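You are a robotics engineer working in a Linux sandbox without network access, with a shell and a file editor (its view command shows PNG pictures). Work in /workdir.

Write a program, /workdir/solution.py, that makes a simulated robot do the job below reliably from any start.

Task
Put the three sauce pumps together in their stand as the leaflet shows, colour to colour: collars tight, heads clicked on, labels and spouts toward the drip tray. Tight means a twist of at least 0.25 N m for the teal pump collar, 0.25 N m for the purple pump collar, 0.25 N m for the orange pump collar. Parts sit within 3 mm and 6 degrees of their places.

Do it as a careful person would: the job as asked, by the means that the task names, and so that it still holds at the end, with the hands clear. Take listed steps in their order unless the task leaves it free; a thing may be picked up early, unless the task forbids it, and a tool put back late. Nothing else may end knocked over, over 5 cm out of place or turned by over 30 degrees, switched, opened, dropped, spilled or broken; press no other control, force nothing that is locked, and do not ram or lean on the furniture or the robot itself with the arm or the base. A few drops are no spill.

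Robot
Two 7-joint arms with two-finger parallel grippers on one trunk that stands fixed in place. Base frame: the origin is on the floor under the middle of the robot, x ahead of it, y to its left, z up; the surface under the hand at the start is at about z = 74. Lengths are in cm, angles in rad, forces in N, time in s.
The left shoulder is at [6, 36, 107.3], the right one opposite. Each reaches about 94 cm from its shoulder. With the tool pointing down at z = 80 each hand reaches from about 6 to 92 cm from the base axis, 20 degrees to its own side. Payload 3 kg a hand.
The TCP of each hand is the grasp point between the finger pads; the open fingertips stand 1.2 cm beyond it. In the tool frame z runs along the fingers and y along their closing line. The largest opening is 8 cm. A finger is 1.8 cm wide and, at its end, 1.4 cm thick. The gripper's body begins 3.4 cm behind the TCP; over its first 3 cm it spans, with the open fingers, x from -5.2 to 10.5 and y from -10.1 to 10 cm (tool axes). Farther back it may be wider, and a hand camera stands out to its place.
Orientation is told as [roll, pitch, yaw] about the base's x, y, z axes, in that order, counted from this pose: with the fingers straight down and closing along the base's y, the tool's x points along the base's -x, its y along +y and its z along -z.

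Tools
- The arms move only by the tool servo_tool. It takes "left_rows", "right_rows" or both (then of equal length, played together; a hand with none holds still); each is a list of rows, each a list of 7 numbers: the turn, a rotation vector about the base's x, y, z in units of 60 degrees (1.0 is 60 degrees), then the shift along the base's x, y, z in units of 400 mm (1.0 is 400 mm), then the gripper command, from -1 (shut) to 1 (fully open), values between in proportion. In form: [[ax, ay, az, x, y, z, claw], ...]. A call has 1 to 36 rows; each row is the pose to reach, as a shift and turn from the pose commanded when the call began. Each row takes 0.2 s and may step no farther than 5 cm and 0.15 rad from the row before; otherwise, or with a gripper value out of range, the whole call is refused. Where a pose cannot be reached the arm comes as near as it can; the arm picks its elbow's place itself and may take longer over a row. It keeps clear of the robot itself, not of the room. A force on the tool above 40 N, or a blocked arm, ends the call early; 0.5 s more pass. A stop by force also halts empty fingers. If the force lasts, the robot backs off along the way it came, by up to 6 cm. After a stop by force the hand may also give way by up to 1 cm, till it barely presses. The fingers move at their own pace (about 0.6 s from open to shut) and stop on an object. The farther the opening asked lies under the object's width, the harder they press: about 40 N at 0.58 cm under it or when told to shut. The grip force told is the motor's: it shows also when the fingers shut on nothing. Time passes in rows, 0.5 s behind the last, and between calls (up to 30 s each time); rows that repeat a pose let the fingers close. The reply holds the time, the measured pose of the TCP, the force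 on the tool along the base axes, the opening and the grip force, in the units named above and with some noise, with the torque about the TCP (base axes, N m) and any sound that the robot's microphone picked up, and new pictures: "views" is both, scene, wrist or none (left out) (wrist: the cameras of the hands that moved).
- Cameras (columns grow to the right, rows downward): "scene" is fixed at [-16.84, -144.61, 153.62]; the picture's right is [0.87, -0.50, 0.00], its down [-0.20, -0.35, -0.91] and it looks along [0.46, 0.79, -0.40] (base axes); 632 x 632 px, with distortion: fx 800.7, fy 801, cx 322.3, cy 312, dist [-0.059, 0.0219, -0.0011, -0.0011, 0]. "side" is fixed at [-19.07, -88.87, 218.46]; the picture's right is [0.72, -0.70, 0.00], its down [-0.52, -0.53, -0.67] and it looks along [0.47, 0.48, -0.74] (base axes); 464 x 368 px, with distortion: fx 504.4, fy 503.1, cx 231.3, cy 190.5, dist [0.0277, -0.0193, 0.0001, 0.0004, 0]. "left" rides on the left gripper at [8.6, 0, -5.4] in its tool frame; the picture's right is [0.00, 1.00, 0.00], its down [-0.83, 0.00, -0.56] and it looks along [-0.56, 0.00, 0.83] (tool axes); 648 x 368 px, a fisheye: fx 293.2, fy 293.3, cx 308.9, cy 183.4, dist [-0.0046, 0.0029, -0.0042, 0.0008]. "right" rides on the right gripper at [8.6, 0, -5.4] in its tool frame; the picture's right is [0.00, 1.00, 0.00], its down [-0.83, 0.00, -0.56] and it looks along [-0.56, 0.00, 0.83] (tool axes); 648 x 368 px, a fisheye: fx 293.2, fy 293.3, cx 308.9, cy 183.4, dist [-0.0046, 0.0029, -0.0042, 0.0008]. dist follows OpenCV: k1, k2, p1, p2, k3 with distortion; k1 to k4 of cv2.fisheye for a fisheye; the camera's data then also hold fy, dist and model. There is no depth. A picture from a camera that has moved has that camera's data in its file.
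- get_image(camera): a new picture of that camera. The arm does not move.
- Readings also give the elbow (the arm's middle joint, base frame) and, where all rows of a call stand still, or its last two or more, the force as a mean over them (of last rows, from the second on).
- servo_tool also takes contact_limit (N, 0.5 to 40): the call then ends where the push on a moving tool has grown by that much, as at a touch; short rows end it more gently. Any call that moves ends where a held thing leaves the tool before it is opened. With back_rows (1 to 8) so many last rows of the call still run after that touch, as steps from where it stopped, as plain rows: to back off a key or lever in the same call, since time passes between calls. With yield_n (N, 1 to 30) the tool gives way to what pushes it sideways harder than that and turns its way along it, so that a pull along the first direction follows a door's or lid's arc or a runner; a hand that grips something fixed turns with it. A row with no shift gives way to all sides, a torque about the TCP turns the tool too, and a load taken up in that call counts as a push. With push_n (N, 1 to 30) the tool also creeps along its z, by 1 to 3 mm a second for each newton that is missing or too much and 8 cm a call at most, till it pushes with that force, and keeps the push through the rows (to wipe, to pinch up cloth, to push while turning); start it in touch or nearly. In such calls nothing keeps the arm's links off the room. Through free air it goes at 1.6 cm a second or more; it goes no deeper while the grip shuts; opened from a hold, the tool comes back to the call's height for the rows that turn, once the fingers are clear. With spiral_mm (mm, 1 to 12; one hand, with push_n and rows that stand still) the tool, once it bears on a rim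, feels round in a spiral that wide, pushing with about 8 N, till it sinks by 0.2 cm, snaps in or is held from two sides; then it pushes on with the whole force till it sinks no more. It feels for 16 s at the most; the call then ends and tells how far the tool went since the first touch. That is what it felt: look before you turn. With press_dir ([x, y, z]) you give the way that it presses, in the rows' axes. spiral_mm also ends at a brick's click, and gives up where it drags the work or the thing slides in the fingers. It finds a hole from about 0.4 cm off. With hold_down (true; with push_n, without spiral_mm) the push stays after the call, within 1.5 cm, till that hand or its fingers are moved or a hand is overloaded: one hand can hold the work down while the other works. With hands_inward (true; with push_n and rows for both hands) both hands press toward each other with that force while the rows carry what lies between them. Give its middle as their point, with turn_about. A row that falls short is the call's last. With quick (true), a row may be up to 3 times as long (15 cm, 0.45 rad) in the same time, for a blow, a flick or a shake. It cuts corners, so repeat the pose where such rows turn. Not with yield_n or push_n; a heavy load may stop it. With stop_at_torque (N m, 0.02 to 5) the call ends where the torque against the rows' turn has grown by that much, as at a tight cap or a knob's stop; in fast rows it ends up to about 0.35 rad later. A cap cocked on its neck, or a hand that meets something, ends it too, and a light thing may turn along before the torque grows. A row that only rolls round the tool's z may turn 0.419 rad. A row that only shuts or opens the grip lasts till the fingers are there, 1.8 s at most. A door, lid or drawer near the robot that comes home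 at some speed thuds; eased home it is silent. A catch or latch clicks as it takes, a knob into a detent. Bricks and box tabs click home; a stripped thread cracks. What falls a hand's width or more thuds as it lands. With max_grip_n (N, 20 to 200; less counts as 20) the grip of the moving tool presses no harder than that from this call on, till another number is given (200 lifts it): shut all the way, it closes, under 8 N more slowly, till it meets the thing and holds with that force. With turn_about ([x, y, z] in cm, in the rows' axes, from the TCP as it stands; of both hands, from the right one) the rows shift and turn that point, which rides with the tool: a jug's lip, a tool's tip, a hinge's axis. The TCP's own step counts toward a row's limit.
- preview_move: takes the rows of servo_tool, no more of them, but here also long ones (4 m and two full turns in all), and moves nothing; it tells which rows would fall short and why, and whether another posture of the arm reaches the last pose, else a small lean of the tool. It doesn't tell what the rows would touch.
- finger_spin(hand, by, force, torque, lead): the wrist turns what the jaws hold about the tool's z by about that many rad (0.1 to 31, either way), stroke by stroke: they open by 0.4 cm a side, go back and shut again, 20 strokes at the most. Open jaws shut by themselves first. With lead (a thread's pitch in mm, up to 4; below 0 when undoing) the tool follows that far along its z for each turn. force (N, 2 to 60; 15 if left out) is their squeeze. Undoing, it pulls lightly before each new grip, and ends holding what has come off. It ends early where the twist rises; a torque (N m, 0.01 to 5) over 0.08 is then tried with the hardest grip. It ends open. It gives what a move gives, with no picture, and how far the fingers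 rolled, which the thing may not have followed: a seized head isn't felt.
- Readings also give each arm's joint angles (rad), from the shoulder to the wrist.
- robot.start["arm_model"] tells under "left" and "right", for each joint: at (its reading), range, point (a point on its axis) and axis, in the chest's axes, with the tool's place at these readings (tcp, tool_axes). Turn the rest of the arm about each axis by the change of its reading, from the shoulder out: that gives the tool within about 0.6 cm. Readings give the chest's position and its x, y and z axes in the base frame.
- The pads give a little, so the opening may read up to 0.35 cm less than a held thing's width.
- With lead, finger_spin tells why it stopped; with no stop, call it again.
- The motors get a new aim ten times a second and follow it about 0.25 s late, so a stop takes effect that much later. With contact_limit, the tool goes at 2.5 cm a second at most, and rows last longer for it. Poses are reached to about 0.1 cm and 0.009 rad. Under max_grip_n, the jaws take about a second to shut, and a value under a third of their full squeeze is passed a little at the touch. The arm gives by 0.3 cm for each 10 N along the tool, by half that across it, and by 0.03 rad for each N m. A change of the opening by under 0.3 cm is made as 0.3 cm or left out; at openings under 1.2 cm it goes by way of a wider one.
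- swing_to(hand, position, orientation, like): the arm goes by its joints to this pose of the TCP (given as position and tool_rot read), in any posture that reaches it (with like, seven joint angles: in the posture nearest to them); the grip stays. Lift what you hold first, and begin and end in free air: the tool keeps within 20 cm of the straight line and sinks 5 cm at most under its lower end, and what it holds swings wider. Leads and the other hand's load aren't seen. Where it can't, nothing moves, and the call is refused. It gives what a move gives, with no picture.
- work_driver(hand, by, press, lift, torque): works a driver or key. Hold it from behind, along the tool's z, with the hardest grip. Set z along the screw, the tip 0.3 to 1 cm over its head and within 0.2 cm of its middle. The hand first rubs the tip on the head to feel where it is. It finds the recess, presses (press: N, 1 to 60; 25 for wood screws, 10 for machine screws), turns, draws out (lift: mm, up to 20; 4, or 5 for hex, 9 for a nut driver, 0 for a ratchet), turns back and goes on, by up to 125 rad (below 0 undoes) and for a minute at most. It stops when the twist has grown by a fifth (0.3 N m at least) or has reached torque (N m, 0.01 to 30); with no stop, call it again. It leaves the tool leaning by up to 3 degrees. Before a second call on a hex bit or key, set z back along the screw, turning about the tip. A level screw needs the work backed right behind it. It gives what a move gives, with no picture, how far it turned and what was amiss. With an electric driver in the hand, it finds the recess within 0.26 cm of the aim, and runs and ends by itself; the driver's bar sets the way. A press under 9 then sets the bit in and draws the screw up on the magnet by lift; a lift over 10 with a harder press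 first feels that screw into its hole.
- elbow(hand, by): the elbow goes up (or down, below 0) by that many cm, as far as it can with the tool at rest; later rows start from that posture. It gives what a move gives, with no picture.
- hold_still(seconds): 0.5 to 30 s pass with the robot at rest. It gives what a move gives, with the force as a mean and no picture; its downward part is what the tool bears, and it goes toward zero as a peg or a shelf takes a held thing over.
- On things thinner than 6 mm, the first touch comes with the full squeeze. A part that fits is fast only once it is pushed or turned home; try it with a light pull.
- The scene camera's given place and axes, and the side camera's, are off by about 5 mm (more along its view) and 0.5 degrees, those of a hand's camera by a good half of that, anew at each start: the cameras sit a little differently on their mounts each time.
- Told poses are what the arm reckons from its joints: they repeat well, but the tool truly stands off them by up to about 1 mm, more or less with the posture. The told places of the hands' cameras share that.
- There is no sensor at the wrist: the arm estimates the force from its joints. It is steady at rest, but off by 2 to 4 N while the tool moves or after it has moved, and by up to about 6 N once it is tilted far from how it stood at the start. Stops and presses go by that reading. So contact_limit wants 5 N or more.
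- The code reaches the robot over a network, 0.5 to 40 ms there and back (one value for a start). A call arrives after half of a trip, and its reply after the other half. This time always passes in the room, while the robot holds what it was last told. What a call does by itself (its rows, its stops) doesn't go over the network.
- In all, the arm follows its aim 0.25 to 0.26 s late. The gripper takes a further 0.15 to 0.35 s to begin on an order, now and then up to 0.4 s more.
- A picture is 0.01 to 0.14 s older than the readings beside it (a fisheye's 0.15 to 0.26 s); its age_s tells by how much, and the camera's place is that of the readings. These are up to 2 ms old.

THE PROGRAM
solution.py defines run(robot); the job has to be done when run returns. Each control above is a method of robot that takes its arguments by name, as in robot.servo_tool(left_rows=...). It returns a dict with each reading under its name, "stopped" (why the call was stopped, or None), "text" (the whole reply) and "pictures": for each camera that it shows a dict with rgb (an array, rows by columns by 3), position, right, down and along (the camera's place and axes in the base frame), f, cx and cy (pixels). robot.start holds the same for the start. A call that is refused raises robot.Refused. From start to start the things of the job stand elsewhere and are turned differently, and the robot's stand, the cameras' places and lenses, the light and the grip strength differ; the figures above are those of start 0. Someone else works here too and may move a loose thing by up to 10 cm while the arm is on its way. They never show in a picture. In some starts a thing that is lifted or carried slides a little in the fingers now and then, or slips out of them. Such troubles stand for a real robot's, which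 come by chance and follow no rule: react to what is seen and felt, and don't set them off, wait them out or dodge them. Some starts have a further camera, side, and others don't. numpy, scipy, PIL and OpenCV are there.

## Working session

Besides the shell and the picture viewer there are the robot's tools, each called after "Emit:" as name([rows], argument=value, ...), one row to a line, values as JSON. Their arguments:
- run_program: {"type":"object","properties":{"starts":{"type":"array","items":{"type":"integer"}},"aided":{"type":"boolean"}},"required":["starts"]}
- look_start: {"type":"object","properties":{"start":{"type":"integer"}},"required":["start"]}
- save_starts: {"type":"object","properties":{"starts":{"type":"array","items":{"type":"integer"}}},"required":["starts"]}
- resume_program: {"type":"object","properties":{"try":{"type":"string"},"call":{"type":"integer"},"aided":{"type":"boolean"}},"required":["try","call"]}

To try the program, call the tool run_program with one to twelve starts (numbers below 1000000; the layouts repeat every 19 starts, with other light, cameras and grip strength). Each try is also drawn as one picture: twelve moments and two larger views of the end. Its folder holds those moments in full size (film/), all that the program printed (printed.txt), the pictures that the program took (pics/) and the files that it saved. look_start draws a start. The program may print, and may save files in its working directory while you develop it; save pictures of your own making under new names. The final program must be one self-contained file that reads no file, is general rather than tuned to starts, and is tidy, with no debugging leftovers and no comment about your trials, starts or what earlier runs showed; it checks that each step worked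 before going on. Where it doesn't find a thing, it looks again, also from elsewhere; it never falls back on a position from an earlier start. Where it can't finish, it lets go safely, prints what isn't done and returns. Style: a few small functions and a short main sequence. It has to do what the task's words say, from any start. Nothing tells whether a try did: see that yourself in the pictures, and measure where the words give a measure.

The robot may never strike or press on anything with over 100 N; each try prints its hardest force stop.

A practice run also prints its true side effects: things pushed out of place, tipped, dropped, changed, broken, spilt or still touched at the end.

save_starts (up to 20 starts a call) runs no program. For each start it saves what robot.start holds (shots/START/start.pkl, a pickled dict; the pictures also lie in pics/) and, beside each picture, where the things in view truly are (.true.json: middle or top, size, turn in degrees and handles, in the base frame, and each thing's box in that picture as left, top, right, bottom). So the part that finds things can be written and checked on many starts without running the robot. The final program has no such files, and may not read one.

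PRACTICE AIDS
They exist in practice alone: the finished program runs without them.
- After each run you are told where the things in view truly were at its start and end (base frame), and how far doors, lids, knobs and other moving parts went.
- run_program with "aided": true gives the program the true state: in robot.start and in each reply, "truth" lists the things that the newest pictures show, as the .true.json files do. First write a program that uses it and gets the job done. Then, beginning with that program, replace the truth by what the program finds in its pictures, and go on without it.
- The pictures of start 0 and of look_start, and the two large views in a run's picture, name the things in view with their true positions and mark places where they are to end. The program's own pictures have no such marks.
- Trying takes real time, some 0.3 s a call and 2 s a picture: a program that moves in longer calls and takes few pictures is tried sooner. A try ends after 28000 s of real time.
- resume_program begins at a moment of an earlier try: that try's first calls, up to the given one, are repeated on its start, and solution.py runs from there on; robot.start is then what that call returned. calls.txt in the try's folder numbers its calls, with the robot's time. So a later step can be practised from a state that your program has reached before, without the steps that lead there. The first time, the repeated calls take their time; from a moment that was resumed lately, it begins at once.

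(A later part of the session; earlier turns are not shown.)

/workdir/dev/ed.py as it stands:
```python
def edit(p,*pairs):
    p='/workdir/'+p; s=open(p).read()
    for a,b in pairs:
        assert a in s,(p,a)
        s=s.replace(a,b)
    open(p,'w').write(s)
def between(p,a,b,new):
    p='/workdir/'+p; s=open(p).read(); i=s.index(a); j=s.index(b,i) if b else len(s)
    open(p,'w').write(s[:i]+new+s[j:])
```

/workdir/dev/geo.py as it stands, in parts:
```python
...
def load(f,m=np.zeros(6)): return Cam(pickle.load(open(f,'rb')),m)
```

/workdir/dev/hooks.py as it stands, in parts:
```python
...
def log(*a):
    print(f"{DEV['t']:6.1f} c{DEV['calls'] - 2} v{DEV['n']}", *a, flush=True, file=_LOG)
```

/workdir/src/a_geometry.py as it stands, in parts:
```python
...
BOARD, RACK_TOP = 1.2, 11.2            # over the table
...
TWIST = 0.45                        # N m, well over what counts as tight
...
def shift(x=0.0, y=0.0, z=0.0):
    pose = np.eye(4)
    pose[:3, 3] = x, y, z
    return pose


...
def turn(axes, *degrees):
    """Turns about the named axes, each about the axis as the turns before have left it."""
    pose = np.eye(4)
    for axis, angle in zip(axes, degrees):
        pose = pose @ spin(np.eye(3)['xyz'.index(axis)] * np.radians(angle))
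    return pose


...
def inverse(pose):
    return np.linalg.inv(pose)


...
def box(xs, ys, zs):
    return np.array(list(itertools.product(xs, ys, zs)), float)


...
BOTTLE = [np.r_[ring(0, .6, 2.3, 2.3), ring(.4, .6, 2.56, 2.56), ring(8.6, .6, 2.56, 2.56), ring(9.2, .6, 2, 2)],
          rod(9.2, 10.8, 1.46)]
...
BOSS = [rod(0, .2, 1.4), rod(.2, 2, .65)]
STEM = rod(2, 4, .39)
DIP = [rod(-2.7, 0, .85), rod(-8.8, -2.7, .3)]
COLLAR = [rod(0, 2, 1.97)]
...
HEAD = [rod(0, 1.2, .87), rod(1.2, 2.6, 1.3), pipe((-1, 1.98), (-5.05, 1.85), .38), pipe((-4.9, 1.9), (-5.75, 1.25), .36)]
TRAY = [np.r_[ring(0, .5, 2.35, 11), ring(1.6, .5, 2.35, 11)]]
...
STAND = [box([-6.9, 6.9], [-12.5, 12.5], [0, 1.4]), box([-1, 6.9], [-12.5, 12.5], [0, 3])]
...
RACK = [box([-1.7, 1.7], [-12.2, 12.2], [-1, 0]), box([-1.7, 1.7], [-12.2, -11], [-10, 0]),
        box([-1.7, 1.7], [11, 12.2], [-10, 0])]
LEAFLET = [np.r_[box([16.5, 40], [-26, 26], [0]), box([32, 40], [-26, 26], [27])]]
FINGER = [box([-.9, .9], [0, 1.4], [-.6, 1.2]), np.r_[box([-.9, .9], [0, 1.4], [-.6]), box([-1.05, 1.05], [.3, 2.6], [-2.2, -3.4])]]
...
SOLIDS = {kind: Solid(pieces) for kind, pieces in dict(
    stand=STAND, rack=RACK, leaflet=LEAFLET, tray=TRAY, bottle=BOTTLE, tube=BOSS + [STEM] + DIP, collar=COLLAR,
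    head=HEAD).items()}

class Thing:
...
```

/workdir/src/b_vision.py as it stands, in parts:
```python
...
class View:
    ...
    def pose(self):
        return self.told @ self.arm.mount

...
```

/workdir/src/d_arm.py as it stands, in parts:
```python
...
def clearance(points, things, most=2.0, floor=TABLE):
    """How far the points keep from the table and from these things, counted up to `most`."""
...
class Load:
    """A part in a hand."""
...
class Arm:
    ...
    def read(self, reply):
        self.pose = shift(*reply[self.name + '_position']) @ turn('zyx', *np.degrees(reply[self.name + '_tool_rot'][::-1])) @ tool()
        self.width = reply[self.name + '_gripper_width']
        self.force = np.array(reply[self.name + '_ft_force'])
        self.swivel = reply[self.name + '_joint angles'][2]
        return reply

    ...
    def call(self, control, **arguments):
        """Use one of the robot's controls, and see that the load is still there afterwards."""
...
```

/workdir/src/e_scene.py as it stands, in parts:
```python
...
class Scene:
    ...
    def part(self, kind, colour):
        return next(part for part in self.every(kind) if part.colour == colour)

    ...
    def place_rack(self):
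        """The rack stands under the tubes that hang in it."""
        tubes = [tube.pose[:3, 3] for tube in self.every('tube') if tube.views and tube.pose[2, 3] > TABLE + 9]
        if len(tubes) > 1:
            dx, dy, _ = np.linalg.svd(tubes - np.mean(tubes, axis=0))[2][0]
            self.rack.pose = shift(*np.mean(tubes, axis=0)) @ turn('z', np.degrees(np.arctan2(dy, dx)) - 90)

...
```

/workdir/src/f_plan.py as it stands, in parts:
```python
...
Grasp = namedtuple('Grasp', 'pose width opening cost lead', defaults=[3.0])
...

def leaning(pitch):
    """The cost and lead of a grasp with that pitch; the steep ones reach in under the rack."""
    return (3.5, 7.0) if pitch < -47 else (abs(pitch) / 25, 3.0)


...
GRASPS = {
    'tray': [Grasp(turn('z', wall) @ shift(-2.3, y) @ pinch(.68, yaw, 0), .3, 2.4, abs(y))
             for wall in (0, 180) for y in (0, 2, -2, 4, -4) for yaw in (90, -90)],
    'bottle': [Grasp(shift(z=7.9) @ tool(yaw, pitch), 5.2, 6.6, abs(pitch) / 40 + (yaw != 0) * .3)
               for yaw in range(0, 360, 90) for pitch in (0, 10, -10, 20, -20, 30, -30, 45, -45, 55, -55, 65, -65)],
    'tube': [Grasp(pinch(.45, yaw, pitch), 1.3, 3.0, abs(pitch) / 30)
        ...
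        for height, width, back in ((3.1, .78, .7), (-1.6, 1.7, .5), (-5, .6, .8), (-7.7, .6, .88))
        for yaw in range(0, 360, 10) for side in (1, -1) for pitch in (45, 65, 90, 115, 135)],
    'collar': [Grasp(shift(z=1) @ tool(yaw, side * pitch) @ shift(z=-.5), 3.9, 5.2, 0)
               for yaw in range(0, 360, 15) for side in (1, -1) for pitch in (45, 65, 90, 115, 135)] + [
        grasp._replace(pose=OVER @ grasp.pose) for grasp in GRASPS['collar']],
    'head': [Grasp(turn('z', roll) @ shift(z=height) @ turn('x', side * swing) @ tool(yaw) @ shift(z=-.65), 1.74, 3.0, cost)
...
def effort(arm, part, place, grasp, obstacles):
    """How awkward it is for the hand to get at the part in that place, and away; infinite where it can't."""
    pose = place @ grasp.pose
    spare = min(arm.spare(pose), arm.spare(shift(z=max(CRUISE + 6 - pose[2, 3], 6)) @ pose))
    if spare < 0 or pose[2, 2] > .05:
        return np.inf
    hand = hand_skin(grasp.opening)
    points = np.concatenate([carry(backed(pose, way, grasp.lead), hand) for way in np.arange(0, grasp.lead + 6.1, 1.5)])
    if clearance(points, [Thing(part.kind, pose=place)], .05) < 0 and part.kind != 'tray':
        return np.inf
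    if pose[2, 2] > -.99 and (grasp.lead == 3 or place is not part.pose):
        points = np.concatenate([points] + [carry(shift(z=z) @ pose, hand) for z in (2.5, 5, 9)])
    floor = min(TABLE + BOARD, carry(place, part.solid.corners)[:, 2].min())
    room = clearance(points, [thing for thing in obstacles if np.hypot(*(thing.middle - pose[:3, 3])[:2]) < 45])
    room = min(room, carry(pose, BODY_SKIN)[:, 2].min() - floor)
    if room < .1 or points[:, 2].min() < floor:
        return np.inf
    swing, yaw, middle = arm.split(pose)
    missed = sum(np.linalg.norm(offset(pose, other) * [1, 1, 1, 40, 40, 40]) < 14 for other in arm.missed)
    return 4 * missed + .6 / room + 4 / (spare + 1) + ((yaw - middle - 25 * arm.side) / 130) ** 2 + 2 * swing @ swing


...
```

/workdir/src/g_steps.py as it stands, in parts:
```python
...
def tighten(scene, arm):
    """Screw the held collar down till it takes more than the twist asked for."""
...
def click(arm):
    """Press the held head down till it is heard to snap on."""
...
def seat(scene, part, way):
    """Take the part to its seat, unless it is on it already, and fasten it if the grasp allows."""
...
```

```bash
cd /workdir && export OMP_NUM_THREADS=1 OPENBLAS_NUM_THREADS=1 && python - <<'E'
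exec(open('dev/ed.py').read())
edit('src/f_plan.py',
("""        for yaw in range(0, 360, 10) for side in (1, -1) for pitch in (45, 65, 90, 115, 135)],""",
"""        for yaw in range(0, 360, 10) for side in (1, -1) for pitch in (45, 65, 90, 115, 135)] + edgewise(.1, 2.13, .2),"""),
("for grasp in GRASPS['collar']],","for grasp in GRASPS['collar']] + edgewise(1, 1.5, 2),"),
('''def leaning(pitch):''','''def edgewise(height, radius, width):
    """Grasps that pinch a disc by its two faces, with the TCP that far from its axis."""
    return [Grasp(turn('z', roll) @ shift(radius, 0, height) @ turn('yz', -90, side), width, width + 1.4, 3)
            for roll in range(0, 360, 10) for side in (90, -90)]


def leaning(pitch):'''),
("""    room = clearance(points, [thing for""","""    boards = [Thing('board', pose=thing.pose) for thing in obstacles if thing.kind == 'rack']
    room = clearance(points, [thing for"""),
("    if room < .1 or points[:, 2].min() < floor:","    if room < .1 or points[:, 2].min() < floor or clearance(points, boards, .05) < 0:"))
edit('src/a_geometry.py',
("LEAFLET = ","PARTS_BOARD = [box([-22.6, 1.7], [-14.6, 14.6], [-RACK_TOP, BOARD - RACK_TOP])]     # from the top of its rack\nLEAFLET = "),
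("    stand=STAND, rack=RACK, leaflet=LEAFLET, tray=TRAY, bottle=BOTTLE, tube=BOSS + [STEM] + DIP, collar=COLLAR,\n    head=HEAD)","    stand=STAND, rack=RACK, board=PARTS_BOARD, leaflet=LEAFLET, tray=TRAY, bottle=BOTTLE, tube=BOSS + [STEM] + DIP,\n    collar=COLLAR, head=HEAD)"))
edit('src/e_scene.py',
("""            dx, dy, _ = np.linalg.svd(tubes - np.mean(tubes, axis=0))[2][0]
""","""            along = np.linalg.svd(tubes - np.mean(tubes, axis=0))[2][0]
            dx, dy, _ = along * np.sign(along @ self.stand.pose[:3, 1])
"""))
edit('dev/cases.py',("CASES=[","CASES=[('022_start104',range(104,108),'tube','orange'),('022_start105',range(122,126),'tube','orange'),('022_start107',range(138,142),'collar','orange'),"))
E
(python dev/cases.py go > tmp/f1.txt 2>&1 &); awk '$1>871 && $1<1400' runs/022_start106/log.txt | grep -vE "confirm|refit|stand|under|^ *[0-9.]+ c[0-9]+ v[0-9]+ +\[" | sed -E 's/np.float64//g; s/array//g' | cut -c1-170 | head -70; sleep 45; cat tmp/f1.txt
```

```text
 871.7 c371 v119 scan purple collar 0.79 [ 68.01 -30.85  76.2 ] yaw 1.6 tilt 0.0 ERR [ 0.01 -0.05  0.  ] yaw 0.0 truetilt 180
 871.7 c371 v119 stage purple collar right 6.9 (([ 0.35, -0.34,  0.  ]), (46.552866399477715)) [53.25 -2.96 76.18]
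 889.1 c377 v121    feel -0.03 [-1.2 -0.2  0.8] 
 891.2 c378 v121    feel 0.08 [ 0.1 -1.5  0.7] 
 892.5 c379 v121    grip 3.83 [-0.3 -1.3  0.6]
 898.6 c381 v122    in hand 0.88 0.88 0.17 [-0.01  0.04 -0.15 -0.2  -0.19  0.05] was [52.95 -3.92 79.  ] yaw -60.2 tilt 97.0 ERR [-0.05 -0.02 -0.1 ] yaw 0.0 truetilt 97 n
 902.6 c383 v122    feel 0.01 [1.6 1.8 5.4] stopped in row 8 (right hand): the force on the tool changed
 906.5 c386 v123    let go 0.5 [-0.13 -0.19 -0.07  0.44  0.12  0.2 ] [52.8  -3.73 76.03] yaw -59.8 tilt 97.3 ERR [ 0.   -0.13  0.03] yaw 0.0 truetilt 90
 906.5 c386 v123 seat purple collar left 6.0 (([ 0.88, -0.25,  0.  ]), (-105.04864157119259)) (([-0.  , -0.79,  0.  ]), (-0.017717187290600123))
 923.9 c393 v125    feel 0.06 [-1.1  1.3  0.4] 
 925.9 c394 v125    feel -0.07 [-0.4 -0.3 -1.2] 
 927.0 c395 v125    grip 3.92 [-0.7 -0.3 -1.1]
 933.9 c397 v126    in hand 0.33 0.69 0.27 [-0.   -0.   -0.04  0.03 -5.52 -0.02] was [75.07 -3.9  92.38] yaw 44.8 tilt 0.4 ERR [-0.13  0.   -0.02] yaw 0.0 truetilt 2 now 
 939.2 c399 v126    feel 0.86 [-0.1  1.4 -0.9] stopped in row 18 (left hand): the force on the tool changed
 945.5 c401 v126    feel 0.05 [-0.8  1.3  0.1] stopped in row 2 (left hand): the force on the tool changed 
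 948.3 c404 v127    let go 0.84 [ 0.15 -0.06 -0.03  0.39  0.51  0.11] [75.05 -3.88 86.12] yaw 45.1 tilt 0.1 ERR [0.05 0.02 0.02] yaw 0.0 truetilt 0
 948.3 c404 v127 seat purple collar right 3.4 (([0., 0., 0.]), (45.095853520231884)) (([0., 0., 0.]), (45.095853520231884))
 963.0 c411 v129    feel 0.05 [ 0.2 -1.7  0.2] 
 964.7 c412 v129    grip 3.88 [ 0.3 -1.8  0.6]
1034.9 c414 v129    spin  [74.99 -3.91 87.09] 0.24
1097.4 c415 v129    spin  [75.06 -3.94 86.93] 0.08
1157.9 c416 v129    spin  [74.99 -3.94 86.91] 0.06
1160.8 c419 v130    let go 0.83 [ 0.03 -0.01  0.03 -0.    0.05 -0.05] [75.1  -3.94 85.43] yaw -0.0 tilt 0.1 ERR [-0.    0.06  0.03] yaw 0.0 truetilt 0
1160.8 c419 v130 seat purple collar right 5.0 (([-0.,  0.,  0.]), (44.963102600464964)) (([-0.,  0.,  0.]), (44.963102600464964))
1170.7 c425 v132    feel -0.06 [ 0.3 -0.9  1.6] 
1172.3 c426 v132    grip 3.86 [ 0.2 -1.5  1.8]
1203.6 c428 v132    spin the twist at the wrist rose to the torque asked for [75.07 -3.97 86.71] -0.03
1206.4 c431 v133    let go 0.85 [ 0.05 -0.06  0.02  0.04 -0.03  0.28] [75.12 -3.99 85.43] yaw 0.3 tilt 0.0 ERR [0.02 0.01 0.03] yaw 0.0 truetilt 0
1206.4 c431 v133 DONE purple collar [75.12 -3.99 85.43] yaw 0.3 tilt 0.0 ERR [0.02 0.01 0.03] yaw 0.0 truetilt 0
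1206.4 c431 v133 seat teal collar right 4.6 (([-0.12, -0.33,  0.  ]), (-20.113688377235988)) (([ 0.25, -0.25,  0.  ]), (44.9822828127094))
1215.5 c437 v135    feel 0.04 [ 1.3 -0.6  2.2] 
1217.4 c438 v135    feel -0.07 [0.6 0.  1.6] 
1219.0 c439 v135    grip 3.91 [ 0.4 -0.1  2.1]
1223.9 c441 v136    in hand 0.55 0.55 0.19 [-0.01  0.04 -0.04 -0.11  3.09  0.02] was [75.08  4.57 92.48] yaw 59.8 tilt 0.4 ERR [-0.02  0.07 -0.02] yaw 0.0 truetilt 0 now 
1230.0 c443 v136    feel 0.01 [-0.6 -1.6  2.3] stopped in row 21 (right hand): the force on the tool change
1232.8 c446 v137    let go 0.84 [-0.01  0.06 -0.01  0.13  0.07  0.01] [74.96  4.61 86.1 ] yaw 60.3 tilt 0.2 ERR [-0.04  0.11 -0.  ] yaw 0.0 truetilt 0
1232.8 c446 v137 seat teal collar left 3.1 (([-0.,  0.,  0.]), (-44.70339344882086)) (([-0.,  0.,  0.]), (-44.70339344882086))
1239.5 c448 v137    elbow 0.422
1248.7 c454 v139    feel -0.05 [-0.3  1.4  0.9] 
1250.4 c455 v139    grip 3.88 [-0.1  1.2  0.9]
1327.5 c457 v139    spin the twist at the wrist rose to the torque asked for [74.98  4.49 87.09] 0.32
1330.1 c460 v140    let go 0.83 [-0.08  0.03 -0.01 -0.06 -0.03  0.2 ] [75.01  4.61 85.39] yaw 0.2 tilt 0.1 ERR [ 0.01  0.11 -0.01] yaw 0.0 truetilt 0
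1330.1 c460 v140 DONE teal collar [75.01  4.61 85.39] yaw 0.2 tilt 0.1 ERR [ 0.01  0.11 -0.01] yaw 0.0 truetilt 0
1330.1 c460 v140 seat orange head right 1.6 (([ 0., -0.,  0.]), (-0.15023747901688012)) (([-0., -0.,  0.]), (-0.017717187290585912))
1344.9 c467 v142    feel 0.04 [0.5 0.4 2.1] 
1346.0 c468 v142    grip 2.45 [0.6 0.6 2.2]
1350.3 c470 v143    in hand 0.61 0.61 0.16 [ 0.    0.04 -0.12 -0.18 -0.15  0.7 ] was [ 72.69 -12.43  92.7 ] yaw 0.1 tilt 0.0 ERR [-0.01 -0.03 -0.1 ] yaw 0.1 truetilt 2 no
1353.4 c472 v143    feel -0.19 [0.4 0.5 0.8] stopped in row 6 (right hand): the force on the tool changed
1356.8 c473 v143    click [ 75.28 -12.37  90.92] [-4.3  0.5 19.5] None
1357.7 c474 v143    after [ 75.28 -12.36  90.92] [-4.3  0.5 19.4]
1358.8 c475 v143    eased [ 75.15 -12.44  90.93] [-0.2  0.1  4.4]
1361.4 c478 v144    let go 0.56 [-0.15  0.11 -0.03 -0.4  -0.51  0.2 ] [ 72.62 -12.3   89.81] yaw -0.0 tilt 0.9 ERR [-0.08  0.1  -0.09] yaw -0.0 truetilt 2
1361.4 c478 v144 DONE orange head [ 72.62 -12.3   89.81] yaw -0.0 tilt 0.9 ERR [-0.08  0.1  -0.09] yaw -0.0 truetilt 2
1361.4 c478 v144 seat purple head right 2.2 (([ 0., -0.,  0.]), (-0.22098483345509834)) (([-0., -0.,  0.]), (-0.017717187290585912))
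1370.8 c484 v146    feel 0.04 [ 0.3 -0.3  2.9] 
1371.9 c485 v146    grip 2.45 [ 1.3 -0.1  3. ]
1376.4 c487 v147    in hand 0.6 0.6 0.15 [ 0.01  0.04 -0.01 -0.14 -0.97  0.78] was [72.71 -3.87 92.71] yaw 0.1 tilt 0.2 ERR [ 0.01  0.03 -0.09] yaw 0.1 truetilt 1 now [72
1379.7 c489 v147    feel -0.25 [ 0.  -0.1  2.5] stopped in row 6 (right hand): the force on the tool changed
1383.0 c490 v147    click [75.17 -3.9  90.93] [-3.5 -2.2 19.7] None
1383.9 c491 v147    after [75.17 -3.9  90.93] [-3.5 -2.  19.7]
1385.0 c492 v147    eased [75.11 -3.94 90.95] [0.3 0.3 5.9]
1387.9 c495 v148    let go 0.58 [-0.04  0.05 -0.02 -0.13 -0.13  0.06] [72.69 -3.88 89.8 ] yaw 0.2 tilt 0.3 ERR [-0.01  0.12 -0.1 ] yaw 0.2 truetilt 1
1387.9 c495 v148 DONE purple head [72.69 -3.88 89.8 ] yaw 0.2 tilt 0.3 ERR [-0.01  0.12 -0.1 ] yaw 0.2 truetilt 1
1387.9 c495 v148 seat teal head right 2.8 (([ 0.06, -0.2 ,  0.  ]), (17.111230397794458)) (([-0.  , -0.21,  0.  ]), (-0.017717187290585912))
1395.7 c501 v150    feel 0.04 [-0.6  1.   1.4] 
1397.6 c502 v150    feel -0.08 [-0.7 -0.4  1.1] 
1398.8 c503 v150    grip 2.46 [-0.8 -0.4  1.1]
022_start104 orange tube origin [  5.49 -16.55   1.42] axis [-0.57  0.78 -0.25] takes 0 ['FAIL'] 3s
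022_start105 orange tube origin [ 11.82 -13.63   1.48] axis [ 0.99 -0.    0.12] takes 0 ['FAIL'] 2s
022_start107 orange collar origin [-3.46 -8.03  3.41] axis [-0.01 -1.    0.03] takes 16 ['stage97 l5.1(20>9)', 'SEAT l6.0(52>45)'] 8s
021_start95 teal collar origin [  3.03 -15.21   2.19] axis [ 0.14 -0.   -0.99] takes 0 ['FAIL'] 3s
021_start100 teal tube origin [ 10.09 -20.7    2.63] axis [-1.   -0.01  0.09] takes 1 ['SEAT r12.6(41>45)'] 3s
021_start110 orange tube origin [ -1.45 -16.29   1.51] axis [ 0.99 -0.08  0.12] takes 10 ['stage83 r5.4(7>7)', 'SEAT l6.1(28>55)'] 8s
021_start113 teal tube origin [  4.33 -22.38   2.63] axis [0.88 0.47 0.12] takes 1 ['stage83 r10.8(8>9)', 'SEAT l6.1(28>55)'] 7s
```

```bash
cd /workdir && awk '$1>948 && $1<1207' runs/022_start106/log.txt | cut -c1-260; grep -h "fingers rolled" runs/02*/log.txt runs/01[67]*/log.txt | sed -E 's/.*\] \[//' | sed -E 's/rolled: ([0-9]+)\.[0-9]+/\1/' | sort | uniq -c | sort -k3 -n
```

```text
 948.3 c404 v127    let go 0.84 [ 0.15 -0.06 -0.03  0.39  0.51  0.11] [75.05 -3.88 86.12] yaw 45.1 tilt 0.1 ERR [0.05 0.02 0.02] yaw 0.0 truetilt 0
 948.3 c404 v127 seat purple collar right 3.4 (array([0., 0., 0.]), np.float64(45.095853520231884)) (array([0., 0., 0.]), np.float64(45.095853520231884))
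 958.5 c407 v128    confirm [0.71 0.83] 0.09
 958.5 c407 v128    refit [74.95 -3.87 86.18] yaw 49.0 tilt 1.6 ERR [-0.05  0.03  0.08] yaw 0.0 truetilt 0
 959.9 c409 v129    confirm [0.83 0.85] 0.03
 959.9 c409 v129    refit [74.94 -3.87 86.2 ] yaw 50.8 tilt 1.3 ERR [-0.06  0.03  0.1 ] yaw 0.0 truetilt 0
 963.0 c411 v129    feel 0.05 [ 0.2 -1.7  0.2] 
 964.7 c412 v129    grip 3.88 [ 0.3 -1.8  0.6]
1034.9 c414 v129       [right p=[74.99 -3.91 87.09] w=5.94 F=[ 0.2 -1.   1. ]] ['fingers rolled: 17.977', 'strokes: 7']
1034.9 c414 v129    spin  [74.99 -3.91 87.09] 0.24
1097.4 c415 v129       [right p=[75.06 -3.94 86.93] w=6.02 F=[ 1.8 -0.7  1.6]] ['fingers rolled: 12.566', 'strokes: 5']
1097.4 c415 v129    spin  [75.06 -3.94 86.93] 0.08
1157.9 c416 v129       [right p=[74.99 -3.94 86.91] w=5.99 F=[ 0.  -2.   0.9]] ['fingers rolled: 10.472', 'strokes: 6']
1157.9 c416 v129    spin  [74.99 -3.94 86.91] 0.06
1160.8 c419 v130    let go 0.83 [ 0.03 -0.01  0.03 -0.    0.05 -0.05] [75.1  -3.94 85.43] yaw -0.0 tilt 0.1 ERR [-0.    0.06  0.03] yaw 0.0 truetilt 0
1160.8 c419 v130 seat purple collar right 5.0 (array([-0.,  0.,  0.]), np.float64(44.963102600464964)) (array([-0.,  0.,  0.]), np.float64(44.963102600464964))
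1166.2 c421 v131    confirm [0.79 0.83] 0.06
1166.2 c421 v131    refit [75.08 -3.91 85.45] yaw 2.8 tilt 1.1 ERR [-0.02  0.09  0.05] yaw 0.0 truetilt 0
1167.6 c423 v132    confirm [0.74 0.83] 0.06
1167.6 c423 v132    refit [75.05 -3.91 85.44] yaw 2.8 tilt 0.6 ERR [-0.05  0.09  0.04] yaw 0.0 truetilt 0
1170.7 c425 v132    feel -0.06 [ 0.3 -0.9  1.6] 
1172.3 c426 v132    grip 3.86 [ 0.2 -1.5  1.8]
1203.6 c428 v132       [right p=[75.07 -3.97 86.71] w=5.95 F=[0.8 0.3 1.4]] ['fingers rolled: 4.712', 'strokes: 4', 'stopped: the twist at the wrist rose to the torque asked for']
1203.6 c428 v132    spin the twist at the wrist rose to the torque asked for [75.07 -3.97 86.71] -0.03
1206.4 c431 v133    let go 0.85 [ 0.05 -0.06  0.02  0.04 -0.03  0.28] [75.12 -3.99 85.43] yaw 0.3 tilt 0.0 ERR [0.02 0.01 0.03] yaw 0.0 truetilt 0
1206.4 c431 v133 DONE purple collar [75.12 -3.99 85.43] yaw 0.3 tilt 0.0 ERR [0.02 0.01 0.03] yaw 0.0 truetilt 0
1206.4 c431 v133 seat teal collar right 4.6 (array([-0.12, -0.33,  0.  ]), np.float64(-20.113688377235988)) (array([ 0.25, -0.25,  0.  ]), np.float64(44.9822828127094))
      2 'fingers 0', 'strokes: 2', 'stopped: the twist at the wrist rose to the torque asked for']
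      1 'fingers 2', 'strokes: 3', 'stopped: the twist at the wrist rose to the torque asked for']
      1 'fingers 2', 'strokes: 4', 'stopped: the twist at the wrist rose to the torque asked for']
      1 'fingers 3', 'strokes: 5', 'stopped: the twist at the wrist rose to the torque asked for']
      3 'fingers 3', 'strokes: 4', 'stopped: the twist at the wrist rose to the torque asked for']
      1 'fingers 4', 'strokes: 4', 'stopped: the twist at the wrist rose to the torque asked for']
      1 'fingers 4', 'strokes: 5', 'stopped: the twist at the wrist rose to the torque asked for']
      1 'fingers 10', 'strokes: 6']
      3 'fingers 12', 'strokes: 5']
      1 'fingers 14', 'strokes: 6']
      1 'fingers 15', 'strokes: 7', 'stopped: the twist at the wrist rose to the torque asked for']
      4 'fingers 15', 'strokes: 9', 'stopped: the twist at the wrist rose to the torque asked for']
      8 'fingers 15', 'strokes: 8', 'stopped: the twist at the wrist rose to the torque asked for']
      4 'fingers 16', 'strokes: 9', 'stopped: the twist at the wrist rose to the torque asked for']
     21 'fingers 16', 'strokes: 8', 'stopped: the twist at the wrist rose to the torque asked for']
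      5 'fingers 17', 'strokes: 7']
     12 'fingers 17', 'strokes: 8', 'stopped: the twist at the wrist rose to the torque asked for']
      2 'fingers 18', 'strokes: 8', 'stopped: the twist at the wrist rose to the torque asked for']
      3 'fingers 18', 'strokes: 7']
      1 'fingers 19', 'strokes: 7']
```

```bash
cd /workdir && for f in runs/02*/log.txt runs/01[67]*/log.txt; do grep -E "fingers rolled|   spin" $f | awk -v f=${f:5:12} '/fingers rolled/{match($0,/rolled: [0-9.]+/); r=substr($0,RSTART+8,4); match($0,/strokes: [0-9]+/); s=substr($0,RSTART+9,RLENGTH-9); h=($0~/right p/)?"R":"L"; match($0,/p=\[[^]]*\]/); split(substr($0,RSTART+3,RLENGTH-4),p," "); t=($0~/torque asked/)?"T |":"..."; o=o sprintf(" %s z%.2f r%s s%s %s",h,p[3],r,s,t)} END{print f,o}'; done; grep -n "FASTENING = " -A3 src/f_plan.py; grep -h "finger_spin" runs/022_start106/calls.txt | head -5
```

```text
020_start77/  L z87.29 r19.0 s7 ... L z87.37 r4.57 s5 T | L z87.23 r17.1 s8 T |
020_start78/  R z86.79 r15.9 s8 T | R z86.76 r16.3 s8 T | L z86.69 r16.0 s8 T |
020_start80/  R z86.89 r17.3 s8 T | L z87.09 r18.4 s8 T | L z86.92 r18.4 s8 T |
020_start82/  R z86.67 r15.8 s9 T | R z86.57 r16.2 s8 T | R z87.05 r15.9 s8 T |
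020_start83/  R z87.14 r17.6 s8 T | R z87.03 r15.9 s8 T | R z86.87 r16.0 s9 T |
020_start84/  R z87.07 r17.6 s8 T | R z86.79 r16.2 s8 T | L z87.18 r16.2 s8 T |
021_start100  R z86.71 r16.2 s8 T | R z86.77 r16.0 s8 T |
021_start110  L z87.07 r17.3 s8 T | L z86.81 r17.0 s8 T |
021_start113  R z86.69 r15.9 s8 T | R z86.84 r16.3 s8 T |
021_start95/  R z86.87 r18.1 s7 ... R z86.84 r3.66 s4 T | R z86.70 r17.6 s8 T |
022_start104  L z86.87 r16.0 s9 T | L z86.87 r16.6 s8 T |
022_start105  L z87.02 r15.4 s8 T | L z87.06 r15.9 s9 T |
022_start106  R z86.95 r16.7 s8 T | R z87.09 r17.9 s7 ... R z86.93 r12.5 s5 ... R z86.91 r10.4 s6 ... R z86.71 r4.71 s4 T | L z87.09 r17.0 s8 T |
022_start107  R z86.76 r17.9 s7 ... R z86.65 r2.04 s3 T | L z87.13 r17.6 s8 T |
016_start57/  R z86.80 r16.8 s8 T | R z86.76 r16.0 s8 T | R z87.20 r16.2 s8 T |
016_start58/  R z86.89 r16.2 s8 T | L z87.10 r16.1 s9 T | L z87.10 r15.9 s9 T |
016_start59/  R z86.82 r16.5 s8 T | R z86.80 r17.9 s7 ... R z86.69 r2.35 s4 T | L z86.82 r17.9 s8 T |
016_start60/  R z87.05 r18.1 s7 ... R z87.13 r3.21 s4 T | R z87.24 r17.9 s7 ... R z87.04 r12.5 s5 ... R z87.00 r12.5 s5 ... R z86.74 r3.03 s5 T | L z86.77 r17.5 s8 T |
016_start61/  R z86.92 r16.0 s8 T | R z86.78 r17.8 s7 ... R z86.83 r0.71 s2 T | L z87.31 r16.4 s9 T |
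016_start64/  R z86.77 r16.2 s8 T | R z86.96 r15.9 s9 T |
017_start63/  R z86.93 r18.3 s7 ... R z86.90 r0.50 s2 T | R z86.82 r17.5 s8 T | R z86.67 r16.1 s8 T |
017_start64/  R z86.80 r16.2 s8 T | R z86.91 r14.6 s6 ... R z86.77 r3.75 s4 T |
017_start65/  R z87.02 r16.0 s8 T | R z86.67 r15.6 s8 T | L z86.70 r16.3 s8 T |
017_start79/  R z87.00 r15.6 s8 T | R z87.11 r15.9 s8 T | L z86.87 r15.3 s7 T |
26:FASTENING = {   # square on, as turning and pressing want it
27-    'collar': [Grasp(pinch(1.2, yaw, 0), 3.9, 5.2, 0) for yaw in range(0, 360, 15)],
28-    'head': [Grasp(pinch(1.2, yaw, 0), 2.55, 4.0, 0) for yaw in (0, 180)]}
29-GRASPS = {
336 809.0 s finger_spin
414 1034.9 s finger_spin
415 1097.4 s finger_spin
416 1157.9 s finger_spin
428 1203.6 s finger_spin
```

```bash
cd /workdir && python - <<'E'
exec(open('dev/ed.py').read())
between('src/g_steps.py',"def tighten(","def click(",'''def tighten(scene, arm):
    """Screw the held collar down; it is fast once it has taken the whole twist."""
    load, arm.load = arm.load, None
    stopped = arm.call('finger_spin', hand=arm.name, by=22, force=20, torque=TWIST, lead=3.0)['stopped'] or ''
    log('   spin', stopped, arm.pose[:3, 3], round((arm.pose @ load.hold - scene.seat(load.part))[2, 3], 2))
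    load.part.fastened = 'torque asked for' in stopped
    arm.load = Load(load.part, load.grasp, inverse(arm.pose) @ scene.seat(load.part, arm.stand), 0)


''')
E
./build.sh dev/hooks.py
```

```text
1432 solution.py
```

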